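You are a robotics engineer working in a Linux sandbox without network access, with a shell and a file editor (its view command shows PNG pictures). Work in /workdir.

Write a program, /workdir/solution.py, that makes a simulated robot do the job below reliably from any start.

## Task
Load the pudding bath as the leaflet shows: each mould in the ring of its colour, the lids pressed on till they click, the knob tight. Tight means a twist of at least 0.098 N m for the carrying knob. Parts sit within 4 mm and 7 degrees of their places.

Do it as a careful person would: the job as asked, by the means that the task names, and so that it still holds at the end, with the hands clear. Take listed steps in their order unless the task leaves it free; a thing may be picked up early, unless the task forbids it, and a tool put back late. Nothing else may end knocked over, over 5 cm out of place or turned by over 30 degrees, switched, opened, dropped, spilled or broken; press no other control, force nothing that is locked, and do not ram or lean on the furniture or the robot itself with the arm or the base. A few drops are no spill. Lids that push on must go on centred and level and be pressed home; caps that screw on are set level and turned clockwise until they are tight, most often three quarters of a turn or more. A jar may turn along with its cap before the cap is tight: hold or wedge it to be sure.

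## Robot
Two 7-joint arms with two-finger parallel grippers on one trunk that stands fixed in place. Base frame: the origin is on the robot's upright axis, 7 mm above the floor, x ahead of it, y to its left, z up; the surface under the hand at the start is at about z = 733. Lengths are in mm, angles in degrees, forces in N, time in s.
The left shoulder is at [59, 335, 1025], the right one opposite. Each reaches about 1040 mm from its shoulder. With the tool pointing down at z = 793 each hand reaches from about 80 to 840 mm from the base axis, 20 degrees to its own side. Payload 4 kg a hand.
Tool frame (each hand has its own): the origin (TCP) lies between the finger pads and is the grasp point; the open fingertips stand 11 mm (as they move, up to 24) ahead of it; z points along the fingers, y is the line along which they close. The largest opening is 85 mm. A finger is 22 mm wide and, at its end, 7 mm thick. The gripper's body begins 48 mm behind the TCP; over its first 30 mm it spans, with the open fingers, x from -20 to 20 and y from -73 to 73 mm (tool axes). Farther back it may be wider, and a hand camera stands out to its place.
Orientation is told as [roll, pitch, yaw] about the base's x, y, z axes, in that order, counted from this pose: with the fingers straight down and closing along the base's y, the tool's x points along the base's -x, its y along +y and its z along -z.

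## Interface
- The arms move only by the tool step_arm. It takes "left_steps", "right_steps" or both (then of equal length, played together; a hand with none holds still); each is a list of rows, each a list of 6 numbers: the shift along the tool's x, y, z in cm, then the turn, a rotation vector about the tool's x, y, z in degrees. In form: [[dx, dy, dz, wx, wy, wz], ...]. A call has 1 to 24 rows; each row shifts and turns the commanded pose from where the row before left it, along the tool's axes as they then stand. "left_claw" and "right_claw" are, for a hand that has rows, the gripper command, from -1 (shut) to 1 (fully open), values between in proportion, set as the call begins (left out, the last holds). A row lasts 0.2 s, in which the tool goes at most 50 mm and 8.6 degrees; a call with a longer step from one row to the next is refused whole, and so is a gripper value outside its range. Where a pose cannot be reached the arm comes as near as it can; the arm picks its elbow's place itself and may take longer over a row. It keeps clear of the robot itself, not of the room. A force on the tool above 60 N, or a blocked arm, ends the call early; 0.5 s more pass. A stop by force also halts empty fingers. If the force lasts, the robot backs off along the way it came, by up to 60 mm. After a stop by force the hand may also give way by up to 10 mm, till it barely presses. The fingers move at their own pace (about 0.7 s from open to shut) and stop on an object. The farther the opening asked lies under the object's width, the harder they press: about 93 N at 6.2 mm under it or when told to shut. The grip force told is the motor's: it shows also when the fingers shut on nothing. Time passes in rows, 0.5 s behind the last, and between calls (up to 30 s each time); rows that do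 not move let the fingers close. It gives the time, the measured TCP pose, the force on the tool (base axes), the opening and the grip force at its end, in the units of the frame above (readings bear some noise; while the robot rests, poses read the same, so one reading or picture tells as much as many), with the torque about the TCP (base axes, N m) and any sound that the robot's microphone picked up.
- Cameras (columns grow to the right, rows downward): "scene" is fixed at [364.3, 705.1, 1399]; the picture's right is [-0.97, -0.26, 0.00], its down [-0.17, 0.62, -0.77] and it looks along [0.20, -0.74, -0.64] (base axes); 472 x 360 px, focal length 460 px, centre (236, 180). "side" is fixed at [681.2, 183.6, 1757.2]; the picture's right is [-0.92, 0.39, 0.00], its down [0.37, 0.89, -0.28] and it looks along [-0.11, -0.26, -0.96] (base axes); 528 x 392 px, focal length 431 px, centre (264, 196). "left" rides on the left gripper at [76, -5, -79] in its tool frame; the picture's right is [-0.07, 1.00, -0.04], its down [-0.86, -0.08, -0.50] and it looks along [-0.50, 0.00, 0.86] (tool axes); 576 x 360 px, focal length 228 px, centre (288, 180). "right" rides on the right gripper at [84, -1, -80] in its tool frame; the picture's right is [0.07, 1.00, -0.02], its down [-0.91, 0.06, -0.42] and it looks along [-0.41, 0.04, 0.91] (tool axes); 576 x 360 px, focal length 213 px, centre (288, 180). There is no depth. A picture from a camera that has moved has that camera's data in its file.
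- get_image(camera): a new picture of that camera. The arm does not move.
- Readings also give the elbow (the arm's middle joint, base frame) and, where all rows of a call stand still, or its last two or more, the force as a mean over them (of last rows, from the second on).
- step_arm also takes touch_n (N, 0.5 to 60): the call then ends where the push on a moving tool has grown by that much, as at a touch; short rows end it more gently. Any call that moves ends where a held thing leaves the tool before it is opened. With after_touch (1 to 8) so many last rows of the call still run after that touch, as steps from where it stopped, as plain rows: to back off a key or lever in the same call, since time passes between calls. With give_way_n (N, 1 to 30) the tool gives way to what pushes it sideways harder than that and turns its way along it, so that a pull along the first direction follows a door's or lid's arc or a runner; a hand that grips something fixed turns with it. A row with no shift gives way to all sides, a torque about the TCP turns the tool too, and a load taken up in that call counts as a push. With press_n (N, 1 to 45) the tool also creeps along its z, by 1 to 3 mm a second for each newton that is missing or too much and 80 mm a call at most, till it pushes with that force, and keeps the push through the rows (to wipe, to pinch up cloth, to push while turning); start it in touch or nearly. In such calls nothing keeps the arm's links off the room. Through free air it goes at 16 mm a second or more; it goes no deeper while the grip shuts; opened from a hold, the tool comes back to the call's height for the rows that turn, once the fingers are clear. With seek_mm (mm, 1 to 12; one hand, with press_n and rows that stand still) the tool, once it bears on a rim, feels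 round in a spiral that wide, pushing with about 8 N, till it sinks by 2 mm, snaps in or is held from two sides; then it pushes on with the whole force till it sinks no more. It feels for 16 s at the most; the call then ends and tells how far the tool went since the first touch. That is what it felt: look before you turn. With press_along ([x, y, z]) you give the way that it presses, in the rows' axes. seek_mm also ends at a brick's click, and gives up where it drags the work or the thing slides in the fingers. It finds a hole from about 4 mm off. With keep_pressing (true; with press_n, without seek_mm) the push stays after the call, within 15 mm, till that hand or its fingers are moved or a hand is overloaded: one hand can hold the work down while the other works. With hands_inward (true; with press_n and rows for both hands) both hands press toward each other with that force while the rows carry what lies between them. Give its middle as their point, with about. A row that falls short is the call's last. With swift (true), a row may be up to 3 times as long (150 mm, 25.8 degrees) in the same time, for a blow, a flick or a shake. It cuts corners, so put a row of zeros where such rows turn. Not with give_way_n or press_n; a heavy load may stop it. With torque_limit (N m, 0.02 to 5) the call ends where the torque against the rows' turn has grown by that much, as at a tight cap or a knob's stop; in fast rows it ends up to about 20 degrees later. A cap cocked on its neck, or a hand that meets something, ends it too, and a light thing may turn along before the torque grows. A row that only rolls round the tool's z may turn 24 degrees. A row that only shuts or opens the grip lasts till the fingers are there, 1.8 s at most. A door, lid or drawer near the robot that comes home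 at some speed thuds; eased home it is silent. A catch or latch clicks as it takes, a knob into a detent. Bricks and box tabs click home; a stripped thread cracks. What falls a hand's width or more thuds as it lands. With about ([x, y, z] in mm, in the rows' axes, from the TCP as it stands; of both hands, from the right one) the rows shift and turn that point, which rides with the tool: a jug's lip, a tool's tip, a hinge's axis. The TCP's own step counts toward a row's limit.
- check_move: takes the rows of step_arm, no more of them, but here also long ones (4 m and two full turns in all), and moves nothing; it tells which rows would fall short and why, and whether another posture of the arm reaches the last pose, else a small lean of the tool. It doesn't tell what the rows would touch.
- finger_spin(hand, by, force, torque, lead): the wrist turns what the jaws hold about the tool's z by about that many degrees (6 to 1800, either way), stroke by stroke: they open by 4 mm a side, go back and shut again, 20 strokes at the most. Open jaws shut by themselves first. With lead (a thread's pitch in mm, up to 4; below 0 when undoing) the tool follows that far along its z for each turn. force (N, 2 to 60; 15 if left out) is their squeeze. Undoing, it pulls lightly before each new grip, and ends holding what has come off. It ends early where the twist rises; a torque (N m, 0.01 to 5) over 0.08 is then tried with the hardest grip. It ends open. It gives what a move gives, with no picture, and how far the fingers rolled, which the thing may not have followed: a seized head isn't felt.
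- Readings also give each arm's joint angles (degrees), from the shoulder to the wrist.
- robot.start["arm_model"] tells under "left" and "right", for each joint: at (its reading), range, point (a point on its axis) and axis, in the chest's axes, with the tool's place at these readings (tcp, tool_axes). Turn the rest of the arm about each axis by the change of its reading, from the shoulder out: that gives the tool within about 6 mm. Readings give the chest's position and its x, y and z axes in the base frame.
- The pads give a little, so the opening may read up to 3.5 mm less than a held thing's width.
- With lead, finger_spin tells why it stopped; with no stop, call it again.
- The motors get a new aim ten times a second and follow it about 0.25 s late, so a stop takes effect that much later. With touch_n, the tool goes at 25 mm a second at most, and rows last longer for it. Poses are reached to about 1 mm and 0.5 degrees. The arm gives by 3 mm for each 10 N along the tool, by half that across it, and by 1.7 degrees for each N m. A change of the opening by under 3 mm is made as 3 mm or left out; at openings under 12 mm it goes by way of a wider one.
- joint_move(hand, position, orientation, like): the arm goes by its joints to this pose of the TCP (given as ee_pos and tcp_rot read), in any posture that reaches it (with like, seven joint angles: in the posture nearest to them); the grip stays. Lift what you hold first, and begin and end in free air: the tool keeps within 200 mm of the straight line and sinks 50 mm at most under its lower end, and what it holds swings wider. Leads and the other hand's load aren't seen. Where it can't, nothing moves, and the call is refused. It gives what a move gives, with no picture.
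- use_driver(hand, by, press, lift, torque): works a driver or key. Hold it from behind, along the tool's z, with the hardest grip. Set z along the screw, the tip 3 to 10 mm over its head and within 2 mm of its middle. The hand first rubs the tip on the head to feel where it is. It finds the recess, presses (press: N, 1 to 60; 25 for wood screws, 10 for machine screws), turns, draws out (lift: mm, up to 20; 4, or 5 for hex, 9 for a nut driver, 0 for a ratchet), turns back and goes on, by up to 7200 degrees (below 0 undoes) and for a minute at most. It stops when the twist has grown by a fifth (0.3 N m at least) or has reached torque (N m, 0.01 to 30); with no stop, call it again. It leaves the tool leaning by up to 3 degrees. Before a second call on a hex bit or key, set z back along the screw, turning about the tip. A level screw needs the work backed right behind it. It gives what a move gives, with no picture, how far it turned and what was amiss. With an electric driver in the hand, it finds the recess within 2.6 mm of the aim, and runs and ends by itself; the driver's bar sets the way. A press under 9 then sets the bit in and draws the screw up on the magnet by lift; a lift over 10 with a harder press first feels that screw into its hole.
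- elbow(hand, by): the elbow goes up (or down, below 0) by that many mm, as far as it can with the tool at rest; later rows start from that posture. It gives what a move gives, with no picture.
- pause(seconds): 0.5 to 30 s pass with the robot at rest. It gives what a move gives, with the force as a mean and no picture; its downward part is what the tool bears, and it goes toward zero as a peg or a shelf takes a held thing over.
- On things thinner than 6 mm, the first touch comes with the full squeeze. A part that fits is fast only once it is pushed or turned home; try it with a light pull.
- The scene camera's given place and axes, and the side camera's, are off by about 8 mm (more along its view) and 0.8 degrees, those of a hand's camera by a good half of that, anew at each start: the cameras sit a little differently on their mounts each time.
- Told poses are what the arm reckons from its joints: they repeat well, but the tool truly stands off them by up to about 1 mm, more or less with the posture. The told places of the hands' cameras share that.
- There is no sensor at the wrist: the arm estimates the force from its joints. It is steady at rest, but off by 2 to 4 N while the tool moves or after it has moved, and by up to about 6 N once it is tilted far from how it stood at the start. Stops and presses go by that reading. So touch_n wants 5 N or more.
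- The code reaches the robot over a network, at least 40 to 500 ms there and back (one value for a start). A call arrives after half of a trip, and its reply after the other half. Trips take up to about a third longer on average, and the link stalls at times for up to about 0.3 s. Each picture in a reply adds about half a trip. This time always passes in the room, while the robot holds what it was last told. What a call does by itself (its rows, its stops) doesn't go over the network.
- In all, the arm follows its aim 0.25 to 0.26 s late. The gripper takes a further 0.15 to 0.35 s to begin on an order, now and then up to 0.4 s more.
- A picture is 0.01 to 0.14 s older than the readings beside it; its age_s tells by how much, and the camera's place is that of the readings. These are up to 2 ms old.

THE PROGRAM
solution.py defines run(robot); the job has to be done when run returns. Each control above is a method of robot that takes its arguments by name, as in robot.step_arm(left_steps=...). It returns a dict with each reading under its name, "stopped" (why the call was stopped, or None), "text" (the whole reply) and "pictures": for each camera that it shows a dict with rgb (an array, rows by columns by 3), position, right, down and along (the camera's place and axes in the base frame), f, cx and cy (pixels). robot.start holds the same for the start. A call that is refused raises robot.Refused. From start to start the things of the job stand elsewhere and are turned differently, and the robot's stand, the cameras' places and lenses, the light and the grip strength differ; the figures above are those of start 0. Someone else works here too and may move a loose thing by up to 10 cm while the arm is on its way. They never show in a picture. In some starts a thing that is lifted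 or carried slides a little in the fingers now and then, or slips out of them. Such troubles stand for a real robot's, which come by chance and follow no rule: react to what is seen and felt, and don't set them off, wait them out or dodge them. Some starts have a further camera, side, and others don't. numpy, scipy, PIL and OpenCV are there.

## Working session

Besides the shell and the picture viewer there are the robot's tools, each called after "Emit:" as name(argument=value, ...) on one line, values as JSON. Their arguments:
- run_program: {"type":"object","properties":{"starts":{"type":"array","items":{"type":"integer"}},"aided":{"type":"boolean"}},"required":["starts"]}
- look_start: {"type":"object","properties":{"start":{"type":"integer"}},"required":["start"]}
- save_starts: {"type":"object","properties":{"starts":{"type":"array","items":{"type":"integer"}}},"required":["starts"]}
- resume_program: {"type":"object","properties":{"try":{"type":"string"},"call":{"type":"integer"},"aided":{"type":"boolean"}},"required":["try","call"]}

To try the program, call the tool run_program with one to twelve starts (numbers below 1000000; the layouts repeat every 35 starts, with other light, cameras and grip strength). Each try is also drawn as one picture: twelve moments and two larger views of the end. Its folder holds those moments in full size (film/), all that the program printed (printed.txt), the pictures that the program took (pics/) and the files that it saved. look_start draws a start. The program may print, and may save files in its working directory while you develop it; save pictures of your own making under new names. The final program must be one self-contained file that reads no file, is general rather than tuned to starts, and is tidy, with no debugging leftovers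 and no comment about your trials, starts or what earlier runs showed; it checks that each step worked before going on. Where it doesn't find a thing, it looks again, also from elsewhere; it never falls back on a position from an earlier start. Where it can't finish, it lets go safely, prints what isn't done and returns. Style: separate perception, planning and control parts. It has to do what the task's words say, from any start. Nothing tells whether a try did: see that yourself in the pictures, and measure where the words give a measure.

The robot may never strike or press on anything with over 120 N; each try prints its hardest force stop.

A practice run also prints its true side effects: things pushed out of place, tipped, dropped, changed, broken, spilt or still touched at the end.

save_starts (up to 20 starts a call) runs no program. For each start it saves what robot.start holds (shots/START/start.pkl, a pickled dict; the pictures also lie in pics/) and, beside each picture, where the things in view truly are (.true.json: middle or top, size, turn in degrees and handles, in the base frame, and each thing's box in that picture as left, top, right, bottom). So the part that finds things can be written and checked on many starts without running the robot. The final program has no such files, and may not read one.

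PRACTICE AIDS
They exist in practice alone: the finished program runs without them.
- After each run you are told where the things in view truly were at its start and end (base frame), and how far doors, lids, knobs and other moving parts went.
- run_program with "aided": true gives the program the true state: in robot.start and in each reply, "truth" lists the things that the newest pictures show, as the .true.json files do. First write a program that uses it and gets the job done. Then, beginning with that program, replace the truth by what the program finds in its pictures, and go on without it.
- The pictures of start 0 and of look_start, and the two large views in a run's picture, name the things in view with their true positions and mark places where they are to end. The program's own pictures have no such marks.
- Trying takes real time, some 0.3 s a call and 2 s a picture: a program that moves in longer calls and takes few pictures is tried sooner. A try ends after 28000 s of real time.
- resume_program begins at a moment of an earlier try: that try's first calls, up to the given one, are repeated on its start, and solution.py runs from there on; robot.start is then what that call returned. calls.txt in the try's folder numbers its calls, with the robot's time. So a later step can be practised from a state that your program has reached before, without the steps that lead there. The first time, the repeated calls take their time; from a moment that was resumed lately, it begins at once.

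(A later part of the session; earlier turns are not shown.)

Emit:
run_program(starts=[0,2,4,5,9,14], aided=true)

```text
start 0: the program ran to its end; ended at 759 s after 418 calls; force stops 0; side effects: none; picture: runs/018_start0/film.png
truly, at the start (base frame, mm): black iron pan middle [628.0, 10.0, 752.0], turned -79.0 degrees; mould rack middle [752.0, -40.0, 778.0], turned 95.0 degrees; red pudding mould middle [581.0, -268.0, 756.0], turned -68.0 degrees; yellow pudding mould middle [433.0, -20.0, 756.0], turned -83.0 degrees; green pudding mould middle [399.0, 92.0, 756.0], turned 169.0 degrees; blue pudding mould middle [509.0, 135.0, 756.0], turned -50.0 degrees; mould lid middle [527.0, 289.0, 745.0], turned -3.0 degrees; mould lid middle [657.0, 248.0, 745.0], turned 160.0 degrees; mould lid middle [540.0, -86.0, 745.0], turned 82.0 degrees; mould lid middle [511.0, -168.0, 745.0], turned 150.0 degrees; carrying knob middle [806.0, -259.0, 746.0], turned -172.0 degrees; lime pick middle [635.0, -331.0, 768.0], turned -57.0 degrees; lime pick middle [587.0, -363.0, 768.0], turned -57.0 degrees; lime pick middle [682.0, -300.0, 768.0], turned -57.0 degrees; tasting spoon middle [616.0, -407.0, 781.0], turned -57.0 degrees; tasting spoon middle [664.0, -376.0, 781.0], turned -57.0 degrees
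truly, at the end (base frame, mm): black iron pan middle [628.0, 10.0, 752.0], turned -79.0 degrees; mould rack middle [628.0, 10.0, 784.0], turned -80.0 degrees; red pudding mould middle [606.0, 119.0, 768.0], turned -47.0 degrees; yellow pudding mould middle [620.0, 56.0, 768.0], turned -77.0 degrees; green pudding mould middle [637.0, -37.0, 768.0], turned 171.0 degrees; blue pudding mould middle [649.0, -99.0, 768.0], turned -46.0 degrees; mould lid middle [649.0, -99.0, 798.0], turned -34.0 degrees; mould lid middle [606.0, 119.0, 798.0], turned 146.0 degrees; mould lid middle [620.0, 56.0, 798.0], turned 85.0 degrees; mould lid middle [637.0, -37.0, 798.0], turned -174.0 degrees; carrying knob middle [628.0, 10.0, 831.0], turned 24.0 degrees; lime pick middle [587.0, -363.0, 768.0], turned -57.0 degrees; orange pudding pot middle [514.0, -510.0, 757.0], turned -81.0 degrees; tasting spoon middle [616.0, -407.0, 781.0], turned -57.0 degrees; lime pick middle [635.0, -331.0, 768.0], turned -57.0 degrees; tasting spoon middle [664.0, -376.0, 781.0], turned -57.0 degrees
The pudding bath is loaded.
calls 418 pics 73 cpu 22

start 2: the program ran to its end; ended at 807 s after 463 calls; force stops 0; side effects: none; picture: runs/018_start2/film.png
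truly, at the start (base frame, mm): black iron pan middle [594.0, 108.0, 766.0], turned -85.0 degrees; mould rack middle [752.0, 146.0, 792.0], turned -84.0 degrees; red pudding mould middle [503.0, 58.0, 770.0], turned 2.0 degrees; yellow pudding mould middle [507.0, -29.0, 770.0], turned 164.0 degrees; green pudding mould middle [371.0, 290.0, 770.0], turned -5.0 degrees; blue pudding mould middle [430.0, 195.0, 770.0], turned 115.0 degrees; mould lid middle [733.0, 375.0, 759.0], turned 93.0 degrees; mould lid middle [550.0, 362.0, 759.0], turned -67.0 degrees; mould lid middle [526.0, -186.0, 759.0], turned 106.0 degrees; mould lid middle [703.0, -110.0, 759.0], turned 53.0 degrees; carrying knob middle [859.0, -116.0, 760.0], turned -39.0 degrees; lime pick middle [648.0, -235.0, 782.0], turned -82.0 degrees; tasting spoon middle [656.0, -287.0, 795.0], turned -82.0 degrees; lime pick middle [704.0, -227.0, 782.0], turned -82.0 degrees; tasting spoon middle [713.0, -279.0, 795.0], turned -82.0 degrees; orange pudding pot middle [569.0, -379.0, 772.0], turned -27.0 degrees
truly, at the end (base frame, mm): black iron pan middle [594.0, 108.0, 766.0], turned -85.0 degrees; mould rack middle [594.0, 108.0, 798.0], turned -86.0 degrees; red pudding mould middle [586.0, 216.0, 782.0], turned 20.0 degrees; yellow pudding mould middle [591.0, 155.0, 782.0], turned 163.0 degrees; green pudding mould middle [597.0, 63.0, 782.0], turned -34.0 degrees; blue pudding mould middle [602.0, -2.0, 782.0], turned 93.0 degrees; mould lid middle [591.0, 155.0, 812.0], turned 18.0 degrees; mould lid middle [586.0, 216.0, 812.0], turned -83.0 degrees; mould lid middle [602.0, -2.0, 812.0], turned 119.0 degrees; mould lid middle [597.0, 63.0, 812.0], turned 80.0 degrees; carrying knob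 middle [594.0, 108.0, 844.0], turned 83.0 degrees; orange pudding pot middle [569.0, -379.0, 772.0], turned -27.0 degrees; pink pudding pot middle [568.0, -545.0, 772.0], turned -29.0 degrees; tasting spoon middle [656.0, -287.0, 795.0], turned -82.0 degrees; lime pick middle [648.0, -235.0, 782.0], turned -82.0 degrees; tasting spoon middle [713.0, -279.0, 795.0], turned -82.0 degrees
Mishap: the rack slipped out of the fingers.
Mishap: the lid slipped out of the fingers.
The pudding bath is loaded.
calls 463 pics 99 cpu 35

start 4: the program ran to its end; ended at 435 s after 235 calls; force stops 0; side effects: none; picture: runs/018_start4/film.png
truly, at the start (base frame, mm): black iron pan middle [670.0, -91.0, 768.0], turned -91.0 degrees; mould rack middle [774.0, -56.0, 797.0], turned -90.0 degrees; red pudding mould middle [525.0, -119.0, 773.0], turned 145.0 degrees; yellow pudding mould middle [517.0, -251.0, 773.0], turned 85.0 degrees; green pudding mould middle [526.0, -30.0, 773.0], turned -1.0 degrees; blue pudding mould middle [405.0, -63.0, 773.0], turned 159.0 degrees; mould lid middle [437.0, 107.0, 761.0], turned -33.0 degrees; mould lid middle [784.0, 164.0, 761.0], turned -180.0 degrees; mould lid middle [784.0, -282.0, 761.0], turned -17.0 degrees; mould lid middle [821.0, -378.0, 761.0], turned 46.0 degrees; carrying knob middle [693.0, -350.0, 761.0], turned -6.0 degrees; lime pick middle [609.0, -438.0, 780.0], turned -86.0 degrees; tasting spoon middle [613.0, -488.0, 793.0], turned -86.0 degrees; lime pick middle [663.0, -435.0, 780.0], turned -86.0 degrees; tasting spoon middle [667.0, -485.0, 793.0], turned -86.0 degrees; lime pick middle [717.0, -432.0, 780.0], turned -86.0 degrees
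truly, at the end (base frame, mm): black iron pan middle [670.0, -91.0, 768.0], turned -91.0 degrees; mould rack middle [671.0, -92.0, 803.0], turned -91.0 degrees; red pudding mould middle [673.0, 28.0, 786.0], turned 163.0 degrees; yellow pudding mould middle [673.0, -42.0, 786.0], turned 121.0 degrees; green pudding mould middle [540.0, 14.0, 771.0], turned -13.0 degrees; blue pudding mould middle [405.0, -63.0, 773.0], turned 159.0 degrees; mould lid middle [437.0, 107.0, 761.0], turned -33.0 degrees; mould lid middle [784.0, 164.0, 761.0], turned -180.0 degrees; mould lid middle [784.0, -282.0, 761.0], turned -17.0 degrees; mould lid middle [821.0, -378.0, 761.0], turned 46.0 degrees; carrying knob middle [693.0, -350.0, 761.0], turned -6.0 degrees; lime pick middle [609.0, -438.0, 780.0], turned -86.0 degrees; tasting spoon middle [613.0, -488.0, 793.0], turned -86.0 degrees; lime pick middle [663.0, -435.0, 780.0], turned -86.0 degrees; orange pudding pot middle [567.0, -601.0, 774.0], turned -53.0 degrees; tasting spoon middle [667.0, -485.0, 793.0], turned -86.0 degrees
Mishap: the green mould slipped out of the fingers.
Mishap: no green mould is to be seen.
Mishap: no green mould is to be seen.
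Mishap: no green mould is to be seen.
Mishap: no green mould is to be seen.
Not done: green mould into its ring; blue mould into its ring; lid onto the red mould; lid onto the yellow mould; lid onto the green mould; lid onto the blue mould; knob onto the post; knob tight; rack square in the pan.
calls 235 pics 91 cpu 27

start 5: the program ran to its end; ended at 683 s after 382 calls; force stops 0; side effects: none; picture: runs/018_start5/film.png
truly, at the start (base frame, mm): black iron pan middle [683.0, 43.0, 757.0], turned -97.0 degrees; mould rack middle [789.0, 8.0, 784.0], turned -99.0 degrees; red pudding mould middle [448.0, 19.0, 762.0], turned -11.0 degrees; yellow pudding mould middle [584.0, 50.0, 762.0], turned 91.0 degrees; green pudding mould middle [672.0, -184.0, 762.0], turned 72.0 degrees; blue pudding mould middle [564.0, -159.0, 762.0], turned 28.0 degrees; mould lid middle [431.0, 199.0, 750.0], turned 1.0 degrees; mould lid middle [562.0, 207.0, 750.0], turned 75.0 degrees; mould lid middle [471.0, -73.0, 750.0], turned 139.0 degrees; mould lid middle [588.0, -234.0, 750.0], turned -109.0 degrees; carrying knob middle [590.0, -39.0, 751.0], turned -8.0 degrees; lime pick middle [587.0, -339.0, 772.0], turned -96.0 degrees; tasting spoon middle [583.0, -390.0, 785.0], turned -96.0 degrees; lime pick middle [642.0, -344.0, 772.0], turned -96.0 degrees; tasting spoon middle [638.0, -396.0, 785.0], turned -96.0 degrees; lime pick middle [697.0, -350.0, 772.0], turned -96.0 degrees
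truly, at the end (base frame, mm): black iron pan middle [682.0, 43.0, 757.0], turned -98.0 degrees; mould rack middle [682.0, 43.0, 790.0], turned -98.0 degrees; red pudding mould middle [696.0, 153.0, 774.0], turned 10.0 degrees; yellow pudding mould middle [689.0, 90.0, 774.0], turned 66.0 degrees; green pudding mould middle [676.0, -4.0, 774.0], turned 95.0 degrees; blue pudding mould middle [667.0, -68.0, 774.0], turned 50.0 degrees; mould lid middle [667.0, -68.0, 804.0], turned -7.0 degrees; mould lid middle [696.0, 153.0, 804.0], turned 73.0 degrees; mould lid middle [689.0, 90.0, 804.0], turned 131.0 degrees; mould lid middle [676.0, -4.0, 804.0], turned -113.0 degrees; carrying knob middle [682.0, 43.0, 837.0], turned -1.0 degrees; orange pudding pot middle [478.0, -504.0, 765.0], turned -115.0 degrees; lime pick middle [587.0, -339.0, 772.0], turned -96.0 degrees; tasting spoon middle [638.0, -396.0, 785.0], turned -96.0 degrees; lime pick middle [642.0, -344.0, 772.0], turned -96.0 degrees; spoon caddy middle [641.0, -367.0, 748.0], turned -96.0 degrees
The pudding bath is loaded.
calls 382 pics 72 cpu 19

start 9: the program ran to its end; ended at 647 s after 408 calls; force stops 0; side effects: none; picture: runs/018_start9/film.png
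truly, at the start (base frame, mm): black iron pan middle [622.0, -50.0, 751.0], turned -83.0 degrees; mould rack middle [732.0, 10.0, 781.0], turned 92.0 degrees; red pudding mould middle [445.0, -17.0, 756.0], turned 155.0 degrees; yellow pudding mould middle [347.0, -297.0, 756.0], turned 169.0 degrees; green pudding mould middle [447.0, 204.0, 756.0], turned -5.0 degrees; blue pudding mould middle [346.0, -6.0, 756.0], turned 84.0 degrees; mould lid middle [446.0, 98.0, 744.0], turned -144.0 degrees; mould lid middle [587.0, 226.0, 744.0], turned -56.0 degrees; mould lid middle [499.0, -195.0, 744.0], turned 178.0 degrees; mould lid middle [561.0, -315.0, 744.0], turned 176.0 degrees; carrying knob middle [855.0, -357.0, 744.0], turned 85.0 degrees; lime pick middle [558.0, -401.0, 763.0], turned -87.0 degrees; lime pick middle [613.0, -399.0, 763.0], turned -87.0 degrees; tasting spoon middle [561.0, -456.0, 776.0], turned -87.0 degrees; lime pick middle [665.0, -398.0, 763.0], turned -87.0 degrees; tasting spoon middle [615.0, -453.0, 776.0], turned -87.0 degrees
truly, at the end (base frame, mm): black iron pan middle [622.0, -50.0, 751.0], turned -83.0 degrees; mould rack middle [622.0, -52.0, 787.0], turned -84.0 degrees; red pudding mould middle [609.0, 71.0, 770.0], turned 172.0 degrees; yellow pudding mould middle [616.0, 0.0, 770.0], turned -147.0 degrees; green pudding mould middle [629.0, -103.0, 770.0], turned -8.0 degrees; blue pudding mould middle [636.0, -174.0, 770.0], turned 74.0 degrees; mould lid middle [617.0, 1.0, 805.0], turned -143.0 degrees; mould lid middle [609.0, 71.0, 803.0], turned -70.0 degrees; mould lid middle [500.0, -195.0, 744.0], turned 178.0 degrees; mould lid middle [561.0, -315.0, 744.0], turned 176.0 degrees; carrying knob middle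 [855.0, -357.0, 744.0], turned 85.0 degrees; lime pick middle [558.0, -401.0, 763.0], turned -87.0 degrees; tasting spoon middle [561.0, -456.0, 776.0], turned -87.0 degrees; lime pick middle [613.0, -399.0, 763.0], turned -87.0 degrees; tasting spoon middle [615.0, -453.0, 776.0], turned -87.0 degrees; spoon caddy middle [614.0, -425.0, 739.0], turned -87.0 degrees
Mishap: no yellow mould is to be seen.
Mishap: the lid does not sit on the yellow mould.
Mishap: the yellow mould is not where it should be.
Mishap: the yellow mould is not where it should be.
Mishap: the yellow mould is not where it should be.
Mishap: the yellow mould is not where it should be.
Not done: lid onto the yellow mould; lid onto the green mould; lid onto the blue mould; knob onto the post; knob tight; rack square in the pan.
calls 408 pics 132 cpu 36

start 14: the program ran to its end; ended at 789 s after 384 calls; force stops 0; side effects: none; picture: runs/018_start14/film.png
truly, at the start (base frame, mm): black iron pan middle [727.0, 64.0, 766.0], turned -85.0 degrees; mould rack middle [835.0, 43.0, 795.0], turned -87.0 degrees; red pudding mould middle [605.0, -51.0, 771.0], turned -79.0 degrees; yellow pudding mould middle [841.0, 251.0, 771.0], turned 138.0 degrees; green pudding mould middle [631.0, 17.0, 771.0], turned -97.0 degrees; blue pudding mould middle [588.0, 100.0, 771.0], turned 120.0 degrees; mould lid middle [559.0, 219.0, 759.0], turned 148.0 degrees; mould lid middle [736.0, 350.0, 759.0], turned -36.0 degrees; mould lid middle [514.0, -78.0, 759.0], turned -11.0 degrees; mould lid middle [612.0, -191.0, 759.0], turned -45.0 degrees; carrying knob middle [756.0, -202.0, 760.0], turned -147.0 degrees; lime pick middle [620.0, -285.0, 779.0], turned -96.0 degrees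; tasting spoon middle [617.0, -335.0, 791.0], turned -96.0 degrees; lime pick middle [677.0, -291.0, 779.0], turned -96.0 degrees; tasting spoon middle [670.0, -341.0, 791.0], turned -96.0 degrees; spoon caddy middle [673.0, -313.0, 755.0], turned -96.0 degrees
truly, at the end (base frame, mm): black iron pan middle [727.0, 64.0, 766.0], turned -85.0 degrees; mould rack middle [728.0, 64.0, 801.0], turned -86.0 degrees; red pudding mould middle [720.0, 184.0, 784.0], turned -27.0 degrees; yellow pudding mould middle [724.0, 114.0, 784.0], turned 67.0 degrees; green pudding mould middle [733.0, 12.0, 784.0], turned -124.0 degrees; blue pudding mould middle [737.0, -56.0, 784.0], turned 133.0 degrees; mould lid middle [720.0, 184.0, 817.0], turned 148.0 degrees; mould lid middle [724.0, 113.0, 818.0], turned -66.0 degrees; mould lid middle [511.0, -75.0, 759.0], turned -15.0 degrees; mould lid middle [612.0, -191.0, 759.0], turned -45.0 degrees; carrying knob middle [756.0, -202.0, 760.0], turned -147.0 degrees; orange pudding pot middle [555.0, -465.0, 772.0], turned -107.0 degrees; pink pudding pot middle [538.0, -548.0, 772.0], turned -45.0 degrees; tasting spoon middle [617.0, -335.0, 791.0], turned -96.0 degrees; lime pick middle [620.0, -285.0, 779.0], turned -96.0 degrees; tasting spoon middle [670.0, -341.0, 791.0], turned -96.0 degrees
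Mishap: the lid does not sit on the yellow mould.
Mishap: the yellow mould is not where it should be.
Mishap: the yellow mould is not where it should be.
Mishap: the yellow mould is not where it should be.
Mishap: the yellow mould is not where it should be.
Not done: lid onto the yellow mould; lid onto the green mould; lid onto the blue mould; knob onto the post; knob tight; rack square in the pan.
calls 384 pics 118 cpu 30
```

```bash
cd /workdir/dev && ls -la && wc -l p*.py && cat build.sh && cat p1_common.py p2_perception.py
```

```text
total 948
drwxr-xr-x 2 agent agent   4096 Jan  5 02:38 .
drwxr-xr-x 7 agent agent   4096 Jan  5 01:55 ..
-rw-r--r-- 1 agent agent 278850 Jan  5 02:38 a.png
-rw-r--r-- 1 agent agent 377895 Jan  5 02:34 b.png
-rw-r--r-- 1 agent agent   3382 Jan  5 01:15 base0.py
-rw-r--r-- 1 agent agent    269 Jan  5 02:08 build.sh
-rw-r--r-- 1 agent agent   2718 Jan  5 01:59 cal.pkl
-rw-r--r-- 1 agent agent    336 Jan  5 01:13 cal0.npy
-rw-r--r-- 1 agent agent   2601 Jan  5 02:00 cal2.pkl
-rw-r--r-- 1 agent agent   2857 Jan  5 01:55 dbg.py
-rw-r--r-- 1 agent agent  10852 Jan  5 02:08 e1.py
-rw-r--r-- 1 agent agent    400 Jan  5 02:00 ed.py
-rw-r--r-- 1 agent agent    937 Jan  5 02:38 ev.py
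-rw-r--r-- 1 agent agent   1807 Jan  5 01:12 g1.py
-rw-r--r-- 1 agent agent   1737 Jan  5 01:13 g2.py
-rw-r--r-- 1 agent agent   1022 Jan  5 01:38 g3.py
-rw-r--r-- 1 agent agent    983 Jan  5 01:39 g4.py
-rw-r--r-- 1 agent agent   3464 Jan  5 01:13 geo.py
-rw-r--r-- 1 agent agent   3839 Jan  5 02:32 lib.py
-rw-r--r-- 1 agent agent    665 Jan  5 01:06 mont.py
-rw-r--r-- 1 agent agent   6238 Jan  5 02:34 p1_common.py
-rw-r--r-- 1 agent agent  25956 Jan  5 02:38 p2_perception.py
-rw-r--r-- 1 agent agent  13222 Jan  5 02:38 p3_planning.py
-rw-r--r-- 1 agent agent  11143 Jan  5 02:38 p4_control.py
-rw-r--r-- 1 agent agent  12537 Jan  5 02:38 p5_job.py
-rw-r--r-- 1 agent agent    505 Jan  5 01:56 show.py
-rw-r--r-- 1 agent agent    181 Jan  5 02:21 sm.sh
-rw-r--r-- 1 agent agent   2749 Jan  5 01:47 st1.py
-rw-r--r-- 1 agent agent    632 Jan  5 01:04 summ.py
-rw-r--r-- 1 agent agent  42629 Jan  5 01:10 summ.txt
-rw-r--r-- 1 agent agent   1107 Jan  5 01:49 t1.py
-rw-r--r-- 1 agent agent   1917 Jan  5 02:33 t10.py
-rw-r--r-- 1 agent agent   2436 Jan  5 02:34 t11.py
-rw-r--r-- 1 agent agent    693 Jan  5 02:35 t12.py
-rw-r--r-- 1 agent agent   1184 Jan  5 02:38 t13.py
-rw-r--r-- 1 agent agent    959 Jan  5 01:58 t2.py
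-rw-r--r-- 1 agent agent   1108 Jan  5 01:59 t3.py
-rw-r--r-- 1 agent agent   1658 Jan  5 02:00 t4.py
-rw-r--r-- 1 agent agent   1234 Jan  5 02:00 t5.py
-rw-r--r-- 1 agent agent   1474 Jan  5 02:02 t6.py
-rw-r--r-- 1 agent agent   1363 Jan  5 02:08 t7.py
-rw-r--r-- 1 agent agent   2291 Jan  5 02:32 t8.py
-rw-r--r-- 1 agent agent   2456 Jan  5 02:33 t9.py
-rw-r--r-- 1 agent agent    451 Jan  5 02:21 v1.py
-rw-r--r-- 1 agent agent    437 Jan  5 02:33 v2.py
-rw-r--r-- 1 agent agent    618 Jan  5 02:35 v3.py
-rw-r--r-- 1 agent agent    427 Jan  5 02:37 v4.py
-rw-r--r-- 1 agent agent    567 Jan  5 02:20 x_e.py
-rw-r--r-- 1 agent agent   1456 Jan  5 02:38 x_job.py
-rw-r--r-- 1 agent agent    926 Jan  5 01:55 x_survey.py
  171 p1_common.py
  500 p2_perception.py
  266 p3_planning.py
  251 p4_control.py
  272 p5_job.py
 1460 total
cd /workdir/dev
if [ "$1" = final ]; then cat p[1-5]_*.py > ../solution.py; else cat p[1-5]_*.py dbg.py ${1:-x_job.py} > ../solution.py; fi
python -c "import ast;exec(open('/workdir/solution.py').read().replace(\"open('log.txt','w')\",'None'))" && wc -l ../solution.py
"""Load the pudding bath: rack into the pan, moulds into their rings, lids on, knob tight.

Lengths are in mm and angles in degrees, in the robot's base frame. The parts of this file:
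  model       the shapes of the kit and of the hand
  perception  finds and measures the things in the pictures of the hand cameras
  planning    chooses hands, grasps, viewpoints and ways
  control     moves the arms and reads what they feel and hear
  job         the leaflet's steps, each of them checked
"""
import itertools
from dataclasses import dataclass, field, replace
from typing import NamedTuple

import cv2
import numpy as np
from scipy.optimize import least_squares
from scipy.spatial.transform import Rotation

# ======================================================================================
# Model
# ======================================================================================

SIDE = {"left": 1, "right": -1}
UP = np.array([0.0, 0.0, 1.0])
USUAL_TABLE = 740.0
BENCH = ((260.0, -600.0), (960.0, 520.0))  # corners of the area in which things are sought
BENCH_MIDDLE = (560.0, -80.0)

# The kit at its nominal size. All parts are larger or smaller by one factor, which is measured.
RING_AT = {"red": -118.7, "yellow": -50.3, "green": 50.3, "blue": 118.7}
RING_RADIUS = 30.4
PLATE_TOP = 26.8
POST_RADIUS, POST_TOP, STUD_TOP = 8.0, 86.0, 97.6
PAN_FLOOR, PAN_TOP = 6.0, 40.0
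MOULD_RADIUS, MOULD_TOP, MOULD_SEAT = 26.0, 50.0, 7.0
LID_RADIUS, LID_DECK, STEM_RADIUS, LID_TOP, LID_SEAT = 29.5, 9.0, 8.0, 26.0, 43.5
KNOB_RADIUS, KNOB_COLLAR, KNOB_TOP = 15.5, 8.0, 27.7
THREAD_LENGTH, THREAD_PITCH = 8.0, 1.25

# Round parts as stacks of cones: (bottom, top, radius at the bottom, radius at the top).
CONES = {
    "pan": [],
    "rack": [(PLATE_TOP, POST_TOP, POST_RADIUS, POST_RADIUS), (POST_TOP, STUD_TOP, 4.0, 4.0)],
    "mould": [(0.0, MOULD_TOP, 20.0, MOULD_RADIUS)],
    "lid": [(0.0, LID_DECK, LID_RADIUS, LID_RADIUS), (LID_DECK, LID_TOP, STEM_RADIUS, STEM_RADIUS)],
    "knob": [(KNOB_COLLAR, KNOB_TOP, KNOB_RADIUS, KNOB_RADIUS), (0.0, KNOB_COLLAR, 10.0, 10.0)],
}
# Long parts as boxes: (half length, half width, top).
BOXES = {"pan": [(162.5, 47.2, PAN_TOP), (177.0, 26.0, PAN_TOP)], "rack": [(152.0, 36.3, PLATE_TOP)]}


class Trouble(Exception):
    """A step did not go as it should."""


def wrap(angle):
    return (angle + 180.0) % 360.0 - 180.0


def toward(angle):
    """The level unit vector (or vectors) at that bearing."""
    angle = np.radians(angle)
    return np.stack([np.cos(angle), np.sin(angle), np.zeros_like(angle)], axis=-1)


def bearing(vector):
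    return float(np.degrees(np.arctan2(vector[1], vector[0])))


def apart(a, b):
    """The distance between two points as seen from above."""
    return float(np.hypot(a[0] - b[0], a[1] - b[1]))


def turned(rotation_vector):
    return cv2.Rodrigues(np.radians(np.asarray(rotation_vector, float)))[0]


def circle(radius, z, count=72):
    return radius * toward(np.arange(count) * 360.0 / count) + z * UP


@dataclass(eq=False)
class Thing:
    """A part of the kit. Its foot is the middle of its underside; `on` is the part that bears it."""
    kind: str
    foot: np.ndarray
    scale: float
    axes: np.ndarray = field(default_factory=lambda: np.eye(3))
    colour: str = ""
    on: "Thing" = None

    @property
    def name(self):
        return f"{self.colour} {self.kind}".strip()

    @property
    def yaw(self):
        return bearing(self.axes[:, 0])

    @property
    def lean(self):
        return float(np.degrees(np.arccos(np.clip(self.axes[2, 2], -1, 1))))

    def at(self, points):
        """Where points given in the part's own nominal measures lie."""
        return self.foot + self.scale * np.asarray(points, float) @ self.axes.T

    def moved(self, shift, turn=(0.0, 0.0, 0.0)):
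        return replace(self, foot=self.foot + shift, axes=turned(turn) @ self.axes)


def seated(part, base):
    """The part as it is to be set on its base."""
    height = {"rack": PAN_FLOOR, "mould": MOULD_SEAT, "lid": LID_SEAT, "knob": POST_TOP + THREAD_LENGTH}[part.kind]
    return replace(part, foot=base.at([RING_AT.get(part.colour, 0.0), 0.0, height]), axes=base.axes, on=base)


def columns(points, thing):
    """For each solid of a thing: how far beside it the points lie, and the height of its top."""
    x, y, _ = np.moveaxis((points - thing.foot) @ turned(thing.yaw * UP), -1, 0)
    for _, top, *radii in CONES[thing.kind]:
        yield np.hypot(x, y) - max(radii) * thing.scale, thing.foot[2] + top * thing.scale
    for length, width, top in np.reshape(BOXES.get(thing.kind, []), (-1, 3)) * thing.scale:
        yield np.maximum(np.abs(x) - length, np.abs(y) - width), thing.foot[2] + top


class Pose(NamedTuple):
    """A hand whose jaws close level. Its camera stands out toward the heading; the fingers lean that way by tilt."""
    tcp: np.ndarray
    heading: float
    tilt: float

    @property
    def axes(self):
        return turned(self.heading * UP) @ np.diag([1.0, -1.0, -1.0]) @ turned([0.0, self.tilt, 0.0])

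    def shifted(self, shift):
        return self._replace(tcp=self.tcp + shift)

    def at_height(self, z):
        return self.shifted((z - self.tcp[2]) * UP)

    def blend(self, other, share):
        return Pose(*(a + share * (b - a) for a, b in zip(self, other)))


def shoulder(hand):
    return np.array([59.0, 335.0 * SIDE[hand], 1024.5])


def outward(hand, point):
    """The bearing from the hand's shoulder to the point."""
    return bearing(np.asarray(point)[:2] - shoulder(hand)[:2])


def fingertip(gap):
    """How far the fingertips stand ahead of the TCP at this opening."""
    return 11.0 + 0.95 * (np.sqrt(57.15 ** 2 - (gap / 2 - 5.2) ** 2) - 43.3)


def finger_boxes(gap):
    """The fingers and their links as boxes in the tool frame, each as its spans in x, y and z."""
    tip, inner = fingertip(gap), gap / 2
    one_side = [(11, inner, inner + 8, tip - 20, tip),
                (11, inner, inner + 14, tip - 38, tip - 20),
                (15, inner, inner + 31, tip - 58, tip - 38),
                (20, 0, max(inner + 31, 60), -95, tip - 58)]
    return [((-x, x), (sign * y0, sign * y1), (z0, z1)) for x, y0, y1, z0, z1 in one_side for sign in (1, -1)]


# ======================================================================================
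# Perception
# ======================================================================================

HUE = {"red": 30.0, "yellow": 73.0, "green": 157.0, "blue": 255.0, "pudding": 80.0, "knob": 41.0}
GREY = np.full(3, 1 / 3)
SLIDE, SLIDE_AND_TURN, ANY_WAY = np.eye(6)[[0, 1]], np.eye(6)[[0, 1, 5]], np.eye(6)
# The mixes of red, green and blue that best tell the pudding from the rim of each mould.
PUDDING = {"red": (-0.3, 1.0, -0.2), "yellow": (-0.9, 0.0, 0.4), "green": (1.1, -0.3, -0.3), "blue": (0.7, 0.4, -0.7)}
# The round face by which each loose part is known from above: (radius, height).
FACE = {"mould": (23.5, MOULD_TOP - 2), "lid": (LID_RADIUS, LID_DECK), "knob": (KNOB_RADIUS - 1, KNOB_TOP)}


def tint(hue):
    """Weights that tell how far a colour departs from grey toward this hue."""
    return toward(hue)[:2] @ np.array([[0.866, -0.866, 0.0], [0.5, 0.5, -1.0]])


def likeness(rgb, name):
    """How strongly and purely colours show the named hue."""
    return rgb @ tint(HUE[name]) - 1.2 * np.abs(rgb @ tint(HUE[name] + 90))


def chroma(rgb):
    return np.hypot(rgb @ tint(0.0), rgb @ tint(90.0))


class Grid:
    """Square cells over a part of the bench, indexed by x and then y."""

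    def __init__(self, corners=BENCH, cell=2.0):
        (x0, y0), (x1, y1) = corners
        self.cell, self.corner = cell, np.array([x0, y0])
        self.points = np.moveaxis(np.mgrid[x0:x1:cell, y0:y1:cell, 0:1], 0, -1)[:, :, 0]

    @classmethod
    def about(cls, point, reach):
        return cls((point[:2] - reach, point[:2] + reach))

    def read(self, values, points):
        """The values in the cells nearest to the points."""
        index = np.rint((points[..., :2] - self.corner) / self.cell).astype(int)
        index = np.clip(index, 0, np.array(values.shape[:2]) - 1)
        return values[index[..., 0], index[..., 1]]

    def peaks(self, values, least, count):
        """The highest local maxima as (value, point)."""
        values = cv2.blur(values.astype(np.float32), (3, 3))
        top = (values >= cv2.dilate(values, np.ones((21, 21)))) & (values > least)
        return sorted(zip(values[top], self.points[top]), key=lambda peak: -peak[0])[:count]


@dataclass
class Eye:
    """What is known of a hand camera: how it sits off its told place, and the table's height as it sees it."""
    offset: np.ndarray = field(default_factory=lambda: np.zeros(6))
    table: float = USUAL_TABLE
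    calibrated: bool = False


class View:
    """A hand camera's picture, balanced so that the table is a grey of 1, with the fingers blanked out."""

    def __init__(self, eye, picture, tcp, axes, gap):
        self.eye, self.focal = eye, picture["f"]
        self.centre = np.array([picture["cx"], picture["cy"]]) - 0.5
        self.told_origin = np.array(picture["position"], float)
        told = np.array([picture["right"], picture["down"], picture["along"]], float).T
        self.told_axes = Rotation.from_matrix(told).as_matrix()
        rgb = np.asarray(picture["rgb"], np.float32) + 1
        fingers = np.zeros(rgb.shape[:2], np.uint8)
        for box in finger_boxes(gap):
            corners = self.project(tcp + np.array(list(itertools.product(*box))) @ axes.T)
            cv2.fillConvexPoly(fingers, cv2.convexHull(np.rint(corners).astype(np.int32)), 1)
        fingers = cv2.dilate(fingers, np.ones((3, 3) if eye.calibrated else (19, 19))) > 0
        self.rgb = (rgb / self._table_colour(rgb, fingers)).astype(np.float32)
        self.rgb[fingers] = np.nan

    def _table_colour(self, rgb, fingers):
        """The prevailing colour in that part of the picture which lies toward the middle of the bench."""
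        rows, cols = (index[::7] for index in np.nonzero(~fingers))
        away = np.linalg.norm(self.on_level(np.stack([cols, rows], axis=1), self.eye.table)[:, :2] - BENCH_MIDDLE, axis=1)
        colours = rgb[rows, cols][away <= np.percentile(away, 60)]
        light = colours @ GREY
        lit = light >= np.percentile(light, 30)
        return np.median(colours[lit] / light[lit, None], axis=0) * np.percentile(light, 58)

    @property
    def origin(self):
        return self.told_origin + self.told_axes @ self.eye.offset[:3]

    @property
    def axes(self):
        return self.told_axes @ turned(self.eye.offset[3:])

    def project(self, points):
        seen = (points - self.origin) @ self.axes
        return self.centre + self.focal * seen[..., :2] / np.maximum(seen[..., 2:], 1.0)

    def on_level(self, pixels, z):
        """The points at height z that the pixels show."""
        rays = np.insert((pixels - self.centre) / self.focal, 2, 1.0, axis=-1) @ self.axes.T
        return self.origin + rays * (z - self.origin[2]) / np.minimum(rays[..., 2:], -1e-3)

    def sample(self, pixels):
        """The colours at a table of pixel places; NaN where the picture shows nothing of the scene."""
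        return cv2.remap(self.rgb, pixels.astype(np.float32), None, cv2.INTER_LINEAR, borderValue=(np.nan,) * 3)

    def colours(self, points):
        return self.sample(self.project(points)[None])[0]

    def from_above(self, grid, z):
        """The picture laid onto the level plane at height z."""
        return self.sample(self.project(grid.points + z * UP))

    def hidden(self, points, things):
        """Which of the points lie behind the round parts of the things."""
        discs = [(*thing.at(z * UP), radius * thing.scale + 2.0)
                 for thing in things for z0, z1, r0, r1 in CONES[thing.kind]
                 for z, radius in np.linspace((z0, r0), (z1, r1), int((z1 - z0) / 6) + 2)]
        discs = np.array(discs).reshape(-1, 4)
< truncated lines 354-448 >
...ues):
        return thing.moved(*np.split(values @ freedom, 2))

    def misfit(values):
        trial = moved(values)
        return np.concatenate([trace.misfit(trial) for trace in traces] + [0.05 * values])

    for reach in reaches:
        traces = [Trace(view, thing, reach, others) for view in views]
        thing = moved(least_squares(misfit, np.zeros(len(freedom)), loss="cauchy", f_scale=reach / 3).x)
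    return thing, float(np.average([trace.agreement(thing) for trace in traces],
                                   weights=[trace.expected + 1 for trace in traces]))


def align(thing, view, others=()):
    """The thing shifted by up to 24 mm and turned by up to 4 degrees to where most of its edges show."""
    shifts, trials = Grid(((-24, -24), (25, 25)), 1.5).points.reshape(-1, 1, 3), []
    for turn in (0.0,) if thing.kind in FACE else np.arange(-4.0, 4.1, 0.8):
        trial, score = thing.moved(0.0, turn * UP), 0.0
        for model, out, edge_kind in contours(trial, view):
            sides = (view.sample(view.project(trial.at(model + step * out) + shifts)) for step in (-1.8, 1.8))
            score = score + np.clip(np.nan_to_num(edge_kind(*sides)), -0.05, 0.2) @ ~view.hidden(trial.at(model), others)
        trials.append((score.max(), trial.moved(shifts[score.argmax(), 0])))
    return max(trials, key=lambda trial: trial[0])[1]


def measure(thing, view, things):
    """The thing as the view shows it, near where it is expected; None if it is not there."""
    shape = thing
    if thing.kind == "rack" and sum(other.kind == "lid" and isinstance(other.on, Thing) for other in things) > 2:
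        shape, things = replace(thing, kind="lidded rack"), [other for other in things if other.kind in ("rack", "knob")]
    others = [other for other in things if other is not thing or thing.kind == "rack"]
    seen, agreement = fit(align(shape, view, others), [view], SLIDE if thing.kind in FACE else SLIDE_AND_TURN, others, (3.0, 2.0))
    return replace(seen, kind=thing.kind) if agreement > 0.52 else None


def measure_held(load, view, tool_axes):
    """The load as it lies between the fingers; None if the view leaves that in doubt."""
    x, y, z = tool_axes.T
    turns = {"rack": [y, load.axes[:, 2]], "mould": [y]}.get(load.kind, [])
    freedom = np.array([[*way, 0, 0, 0] for way in (x, y, z)] + [[0, 0, 0, *axis] for axis in turns])
    others = [load] if load.kind == "rack" else []
    trials = [fit(load.moved(-sunk * UP), [view], freedom, others, (6.0 if others else 3.0, 2.5, 1.2)) for sunk in (0, 4, 8)]
    seen, agreement = max(trials, key=lambda trial: trial[1] - 0.01 * np.linalg.norm(trial[0].foot - load.foot))
    return seen if agreement > 0.6 else None


def calibrate(eye, rack, views, others, sized):
    """Finds how the camera sits from views of the rings from all round. Returns the rack's place and, unless sized, size."""
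    def adopt(values):
        eye.offset = values[:6]
        return replace(rack.moved(values[6:9], values[9] * UP), scale=rack.scale + (0.0 if sized else values[10] / 100))

    def misfit(values):
        trial = adopt(values)
        belief = values * [0.05, 0.05, 0.05, 0.5, 0.5, 0.5, 0, 0, 0, 0, 0, 1]
        return np.concatenate([trace.misfit(trial) - values[11] for trace in traces] + [belief])

    before = eye.offset
    values = np.concatenate([before, np.zeros(6)])
    alone = [fit(rack, [view], np.eye(6)[[0, 1, 2, 5]], others, (14.0, 9.0, 5.0, 2.5))[0] for view in views]
    traces = [Trace(view, seen, 2.5, others) for view, seen in zip(views, alone)]
    for tolerance in (3.0, 1.0, 0.3):
        values = least_squares(misfit, values, loss="cauchy", f_scale=tolerance).x
        found = adopt(values)
        traces = [Trace(view, found, 2.0, others) for view in views]
    agreements = [trace.agreement(found) for trace in traces if trace.expected > 60]
    if len(agreements) < 3 or min(agreements) < 0.55:
        eye.offset = before
        raise Trouble("the views of the rack do not agree")
    eye.calibrated = True
    eye.table = found.foot[2] - (PAN_FLOOR * found.scale if rack.on else 0.0)
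    return found


# ---- Finding: each kind of part is sought in pictures laid onto the plane of its top.

def find_rack(views, table):
    """The rack, known by its row of four coloured rings."""
    grid, guesses = Grid(), []
    spokes = np.stack([circle(radius, 0.0, 16) for radius in range(22, 33, 2)])
    for view in views:
        rgb, rings = view.from_above(grid, table + PLATE_TOP), {}
        for colour in RING_AT:
            paint = np.clip(np.nan_to_num(likeness(rgb, colour)), 0, 0.12)
            hollow = (cv2.blur(paint, (33, 33)) > 0.006) & ~(chroma(rgb) > 0.2)
            rings[colour] = np.zeros(hollow.shape)
            around = grid.read(paint, grid.points[hollow][:, None, None] + spokes).max(axis=1)
            rings[colour][hollow] = np.sort(around, axis=1)[:, 2:9].mean(axis=1)
        spots = [(RING_AT[colour], point) for colour in RING_AT for _, point in grid.peaks(rings[colour], 0.04, 4)]
        for (first, a), (second, b) in itertools.combinations(spots, 2):
            if second > first and 0.8 < apart(a, b) / (second - first) < 1.2:
                unit = (b - a) / (second - first)
                score = sum(grid.read(rings[colour], a + unit * (along - first)) for colour, along in RING_AT.items())
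                foot = a - unit * first + table * UP
                guesses.append((score, view, Thing("rack", foot, np.linalg.norm(unit), turned(bearing(unit) * UP))))
    for score, view, guess in sorted(guesses, key=lambda guess: -guess[0])[:8]:
        rack, agreement = fit(guess, [view], SLIDE_AND_TURN)
        if score > 0.24 and agreement > 0.5:
            return rack
    return None


def find_pan(views, table, scale):
    """The pan, known as a dark oblong of its size with lighter ground on every side."""
    grid, guesses = Grid(cell=4.0), []
    inside = np.array([(x, y, 0) for x in np.linspace(-150, 150, 9) for y in (-37, 0, 37)], float)
    borders = np.array([[(x, sign * 58, 0) for x in np.linspace(-140, 140, 8)] for sign in (1, -1)]
                       + [[(sign * 190, y, 0) for y in np.linspace(-40, 40, 8)] for sign in (1, -1)], float)
    for view in views:
        rgb = view.from_above(grid, table + PAN_TOP * scale)
        dark = np.nan_to_num(np.clip((0.8 - rgb @ GREY - chroma(rgb)) / 0.25, 0, 1), nan=0.5)
        dark = cv2.blur(dark, (2, 2))
        middles = grid.points[cv2.blur(dark, (15, 15)) > 0.6]
        trials = []
        for yaw in np.arange(-180.0, 0.0, 3.0) if len(middles) else ():
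            axes = turned(yaw * UP)
            filled = grid.read(dark, middles[:, None] + scale * inside @ axes.T).mean(axis=1)
            beside = grid.read(dark, middles[:, None, None] + scale * borders @ axes.T).mean(axis=2)
            score = filled - (beside.mean(axis=1) + beside.max(axis=1)) / 2
            trials.append((score.max(), Thing("pan", middles[score.argmax()] + table * UP, scale, axes)))
        score, guess = max(trials, key=lambda trial: trial[0], default=(0.0, None))
        if score > 0.4:
            pan, agreement = fit(align(guess, view), [view], SLIDE_AND_TURN, reaches=(3.0, 2.0))
            guesses.append((score + agreement, pan))
    score, pan = max(guesses, key=lambda guess: guess[0], default=(0.0, None))
    return pan if score > 1.1 else None


def mould_colour(view, mould):
    """The colour of a mould's rim, or "" if it has none of the four."""
    band = np.stack([view.colours(mould.at(circle(radius, MOULD_TOP))) for radius in (24.5, 25.5, 26.5)])
    band = band[:, np.isfinite(band).all(axis=(0, 2))]
    if band.shape[1] < 20:
        return ""
    light = np.median(band @ GREY)
    beside_yellow = band @ tint(HUE["yellow"] + 93) / light
    if np.median((band @ tint(HUE["blue"])).max(axis=0)) > 0.1 * light:
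        return "blue"
    if np.median(beside_yellow.max(axis=0)) > 0.14:
        return "green"
    if np.median(beside_yellow.min(axis=0)) < -0.18:
        return "red"
    return "yellow" if np.median(band[0] @ tint(HUE["yellow"])) > 0.35 * light else ""


def looks_like(kind, rgb):
    """Where the colour could be that of this kind's round face."""
    light = rgb @ GREY
    if kind == "mould":
        return (likeness(rgb, "pudding") > 0.17 * light) & (light > 0.55)
    if kind == "knob":
        return (likeness(rgb, "knob") > 0.04 * light) & (light < 1.15) & (chroma(rgb) < 0.52)
    return (chroma(rgb) < 0.2 * light) & (light > 0.65)


def stands_out(view, thing):
    """Whether the thing's round face is of one colour, and much of the ground about it of another."""
    radius, height = FACE[thing.kind]
    face, ground = (view.colours(thing.at(np.concatenate([circle(r, height, 24) for r in radii])))
                    for radii in ((0.55 * radius, 0.75 * radius), (radius + 7, radius + 12)))
    face, ground = (rgb[np.isfinite(rgb).all(axis=1)] for rgb in (face, ground))
    if min(len(face), len(ground)) < 16:
        return False
    colour = np.median(face, axis=0)
    even = np.mean(different(face, colour) < 0.18 * (colour @ GREY))
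    plain = ground @ GREY < 0.95 * (colour @ GREY) if thing.kind == "lid" else ~looks_like(thing.kind, ground)
    if thing.kind == "knob" and thing.on is None:
        plain = (chroma(ground) < 0.17) & (ground @ GREY > 0.5)
    return even > 0.55 and plain.mean() > 0.5


def find_round(view, kind, foot_z, scale, grid, others=()):
    """The upright moulds, lids or knobs that the view shows standing at that height, as (agreement, thing)."""
    radius, height = np.array(FACE[kind]) * scale
    rgb = view.from_above(grid, foot_z + height)
    size = int(1.3 * radius / grid.cell) | 1
    filled = cv2.blur(looks_like(kind, rgb).astype(np.float32), (size, size)) > 0.85
    middles = grid.points[filled][:, None]
    step = grid.read(rgb, middles + circle(radius - 3, 0.0, 16)) - grid.read(rgb, middles + circle(radius + 3.5, 0.0, 16))
    contrast = np.nan_to_num(step @ GREY if kind == "lid" else np.linalg.norm(step, axis=-1) * 0.6)
    score = np.zeros(filled.shape)
    score[filled] = np.sort(np.minimum(contrast, 0.4), axis=1)[:, 2:8].mean(axis=1)
    found = []
    for _, point in grid.peaks(score, 0.03, 12):
        thing = Thing(kind, point + foot_z * UP, scale)
        if kind == "mould":
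            thing = fit(thing, [view], SLIDE, others, (4.0,))[0]
            thing.colour = mould_colour(view, thing)
        thing, agreement = fit(thing, [view], SLIDE, others, (4.0, 2.5))
        if agreement > 0.6 and (thing.colour or kind != "mould") and stands_out(view, thing):
            found.append((agreement, thing))
    return found


def find_loose(views, table, scale):
    """The round parts on the table that two views at least agree on, the surest first."""
    groups, grid = [], Grid()
    for view, kind in itertools.product(views, FACE):
        for agreement, thing in find_round(view, kind, table, scale, grid):
            same = [group for group in groups if group[0][1].name == thing.name and apart(group[0][1].foot, thing.foot) < 20]
            if not same:
                groups.append([])
            (same or groups)[-1].append((agreement ** 2, thing))
    groups.sort(key=lambda group: -sum(weight for weight, _ in group))
    return [replace(group[0][1], foot=np.mean([thing.foot for _, thing in group], axis=0))
            for group in groups if len(group) > 1]


class Clutter:
    """The part of the bench that no view shows as bare table and that no part of the kit accounts for."""

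    def __init__(self, views, table, things):
        self.grid = Grid(cell=4.0)
        bare = np.zeros(self.grid.points.shape[:2], bool)
        for view in views:
            rgb = cv2.blur(np.nan_to_num(view.from_above(Grid(), table)), (2, 2))[1::2, 1::2]
            light = (rgb @ GREY).astype(np.float32)
            even = cv2.morphologyEx(light, cv2.MORPH_GRADIENT, np.ones((3, 3))) < 0.13
            count, labels = cv2.connectedComponents((even & (light > 0.5) & (chroma(rgb) < 0.13)).astype(np.uint8), connectivity=4)
            for label in range(1, count):
                patch = labels == label
                if patch.sum() > 1500 and 0.7 < np.median(light[patch]) < 1.2:
                    bare |= patch
        for thing in things:
            for distance, _ in columns(self.grid.points, thing):
                bare |= distance < 14
        taken = cv2.morphologyEx((~bare).astype(np.uint8), cv2.MORPH_OPEN, np.ones((9, 9)))
        self.distance = self.grid.cell * (cv2.distanceTransform(1 - taken, cv2.DIST_L2, 5)
                                          - cv2.distanceTransform(taken, cv2.DIST_L2, 5))

    def distance_of(self, points):
        """How far beside the clutter the points lie; below zero over it."""
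        return self.grid.read(self.distance, points)


class Scene:
    """Where the things are, as last seen."""

    def __init__(self):
        self.table = USUAL_TABLE
        self.pan = self.rack = self.clutter = None
        self.parts = []

    @property
    def scale(self):
        return self.rack.scale

    def things(self, *but):
        return [thing for thing in (self.pan, self.rack, *self.parts) if thing is not None and thing not in but]

    def loose(self, name=None):
        """The parts that stand on the table; with a name, only those."""
        return [part for part in self.parts if part.on is None and name in (None, part.name)]

    def borne(self, base, name):
        """The part of that name that sits on the base, or None."""
        return next((part for part in self.parts if base and part.on is base and part.name == name), None)

    def move(self, thing, to):
        """Notes that the thing, with all that it bears, stands as `to` does."""
        turn = to.axes @ thing.axes.T
        for part in self.things():
            if part.on is thing:
                self.move(part, replace(part, foot=to.foot + turn @ (part.foot - thing.foot), axes=turn @ part.axes))
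        thing.foot, thing.axes, thing.on = to.foot, to.axes, to.on

    def level(self, table):
        """Takes on the table's height as another camera sees it."""
        for thing in self.things():
            thing.foot = thing.foot + (table - self.table) * UP
        self.table = table

    def refresh(self, view, about):
        """Brings the loose parts about a point up to date. Returns how far each of those seen has moved."""
        grid, shifts = Grid.about(about, 150.0), {}
        seen = [thing for kind in FACE for _, thing in find_round(view, kind, self.table, self.scale, grid)]
        pairs = [(apart(part.foot, thing.foot), part, thing) for thing in seen for part in self.loose(thing.name)]
        for distance, part, thing in sorted(pairs, key=lambda pair: pair[0]):
            if distance < 130 and part not in shifts and thing in seen:
                seen.remove(thing)
                shifts[part], part.foot = distance, thing.foot
        return shifts
```

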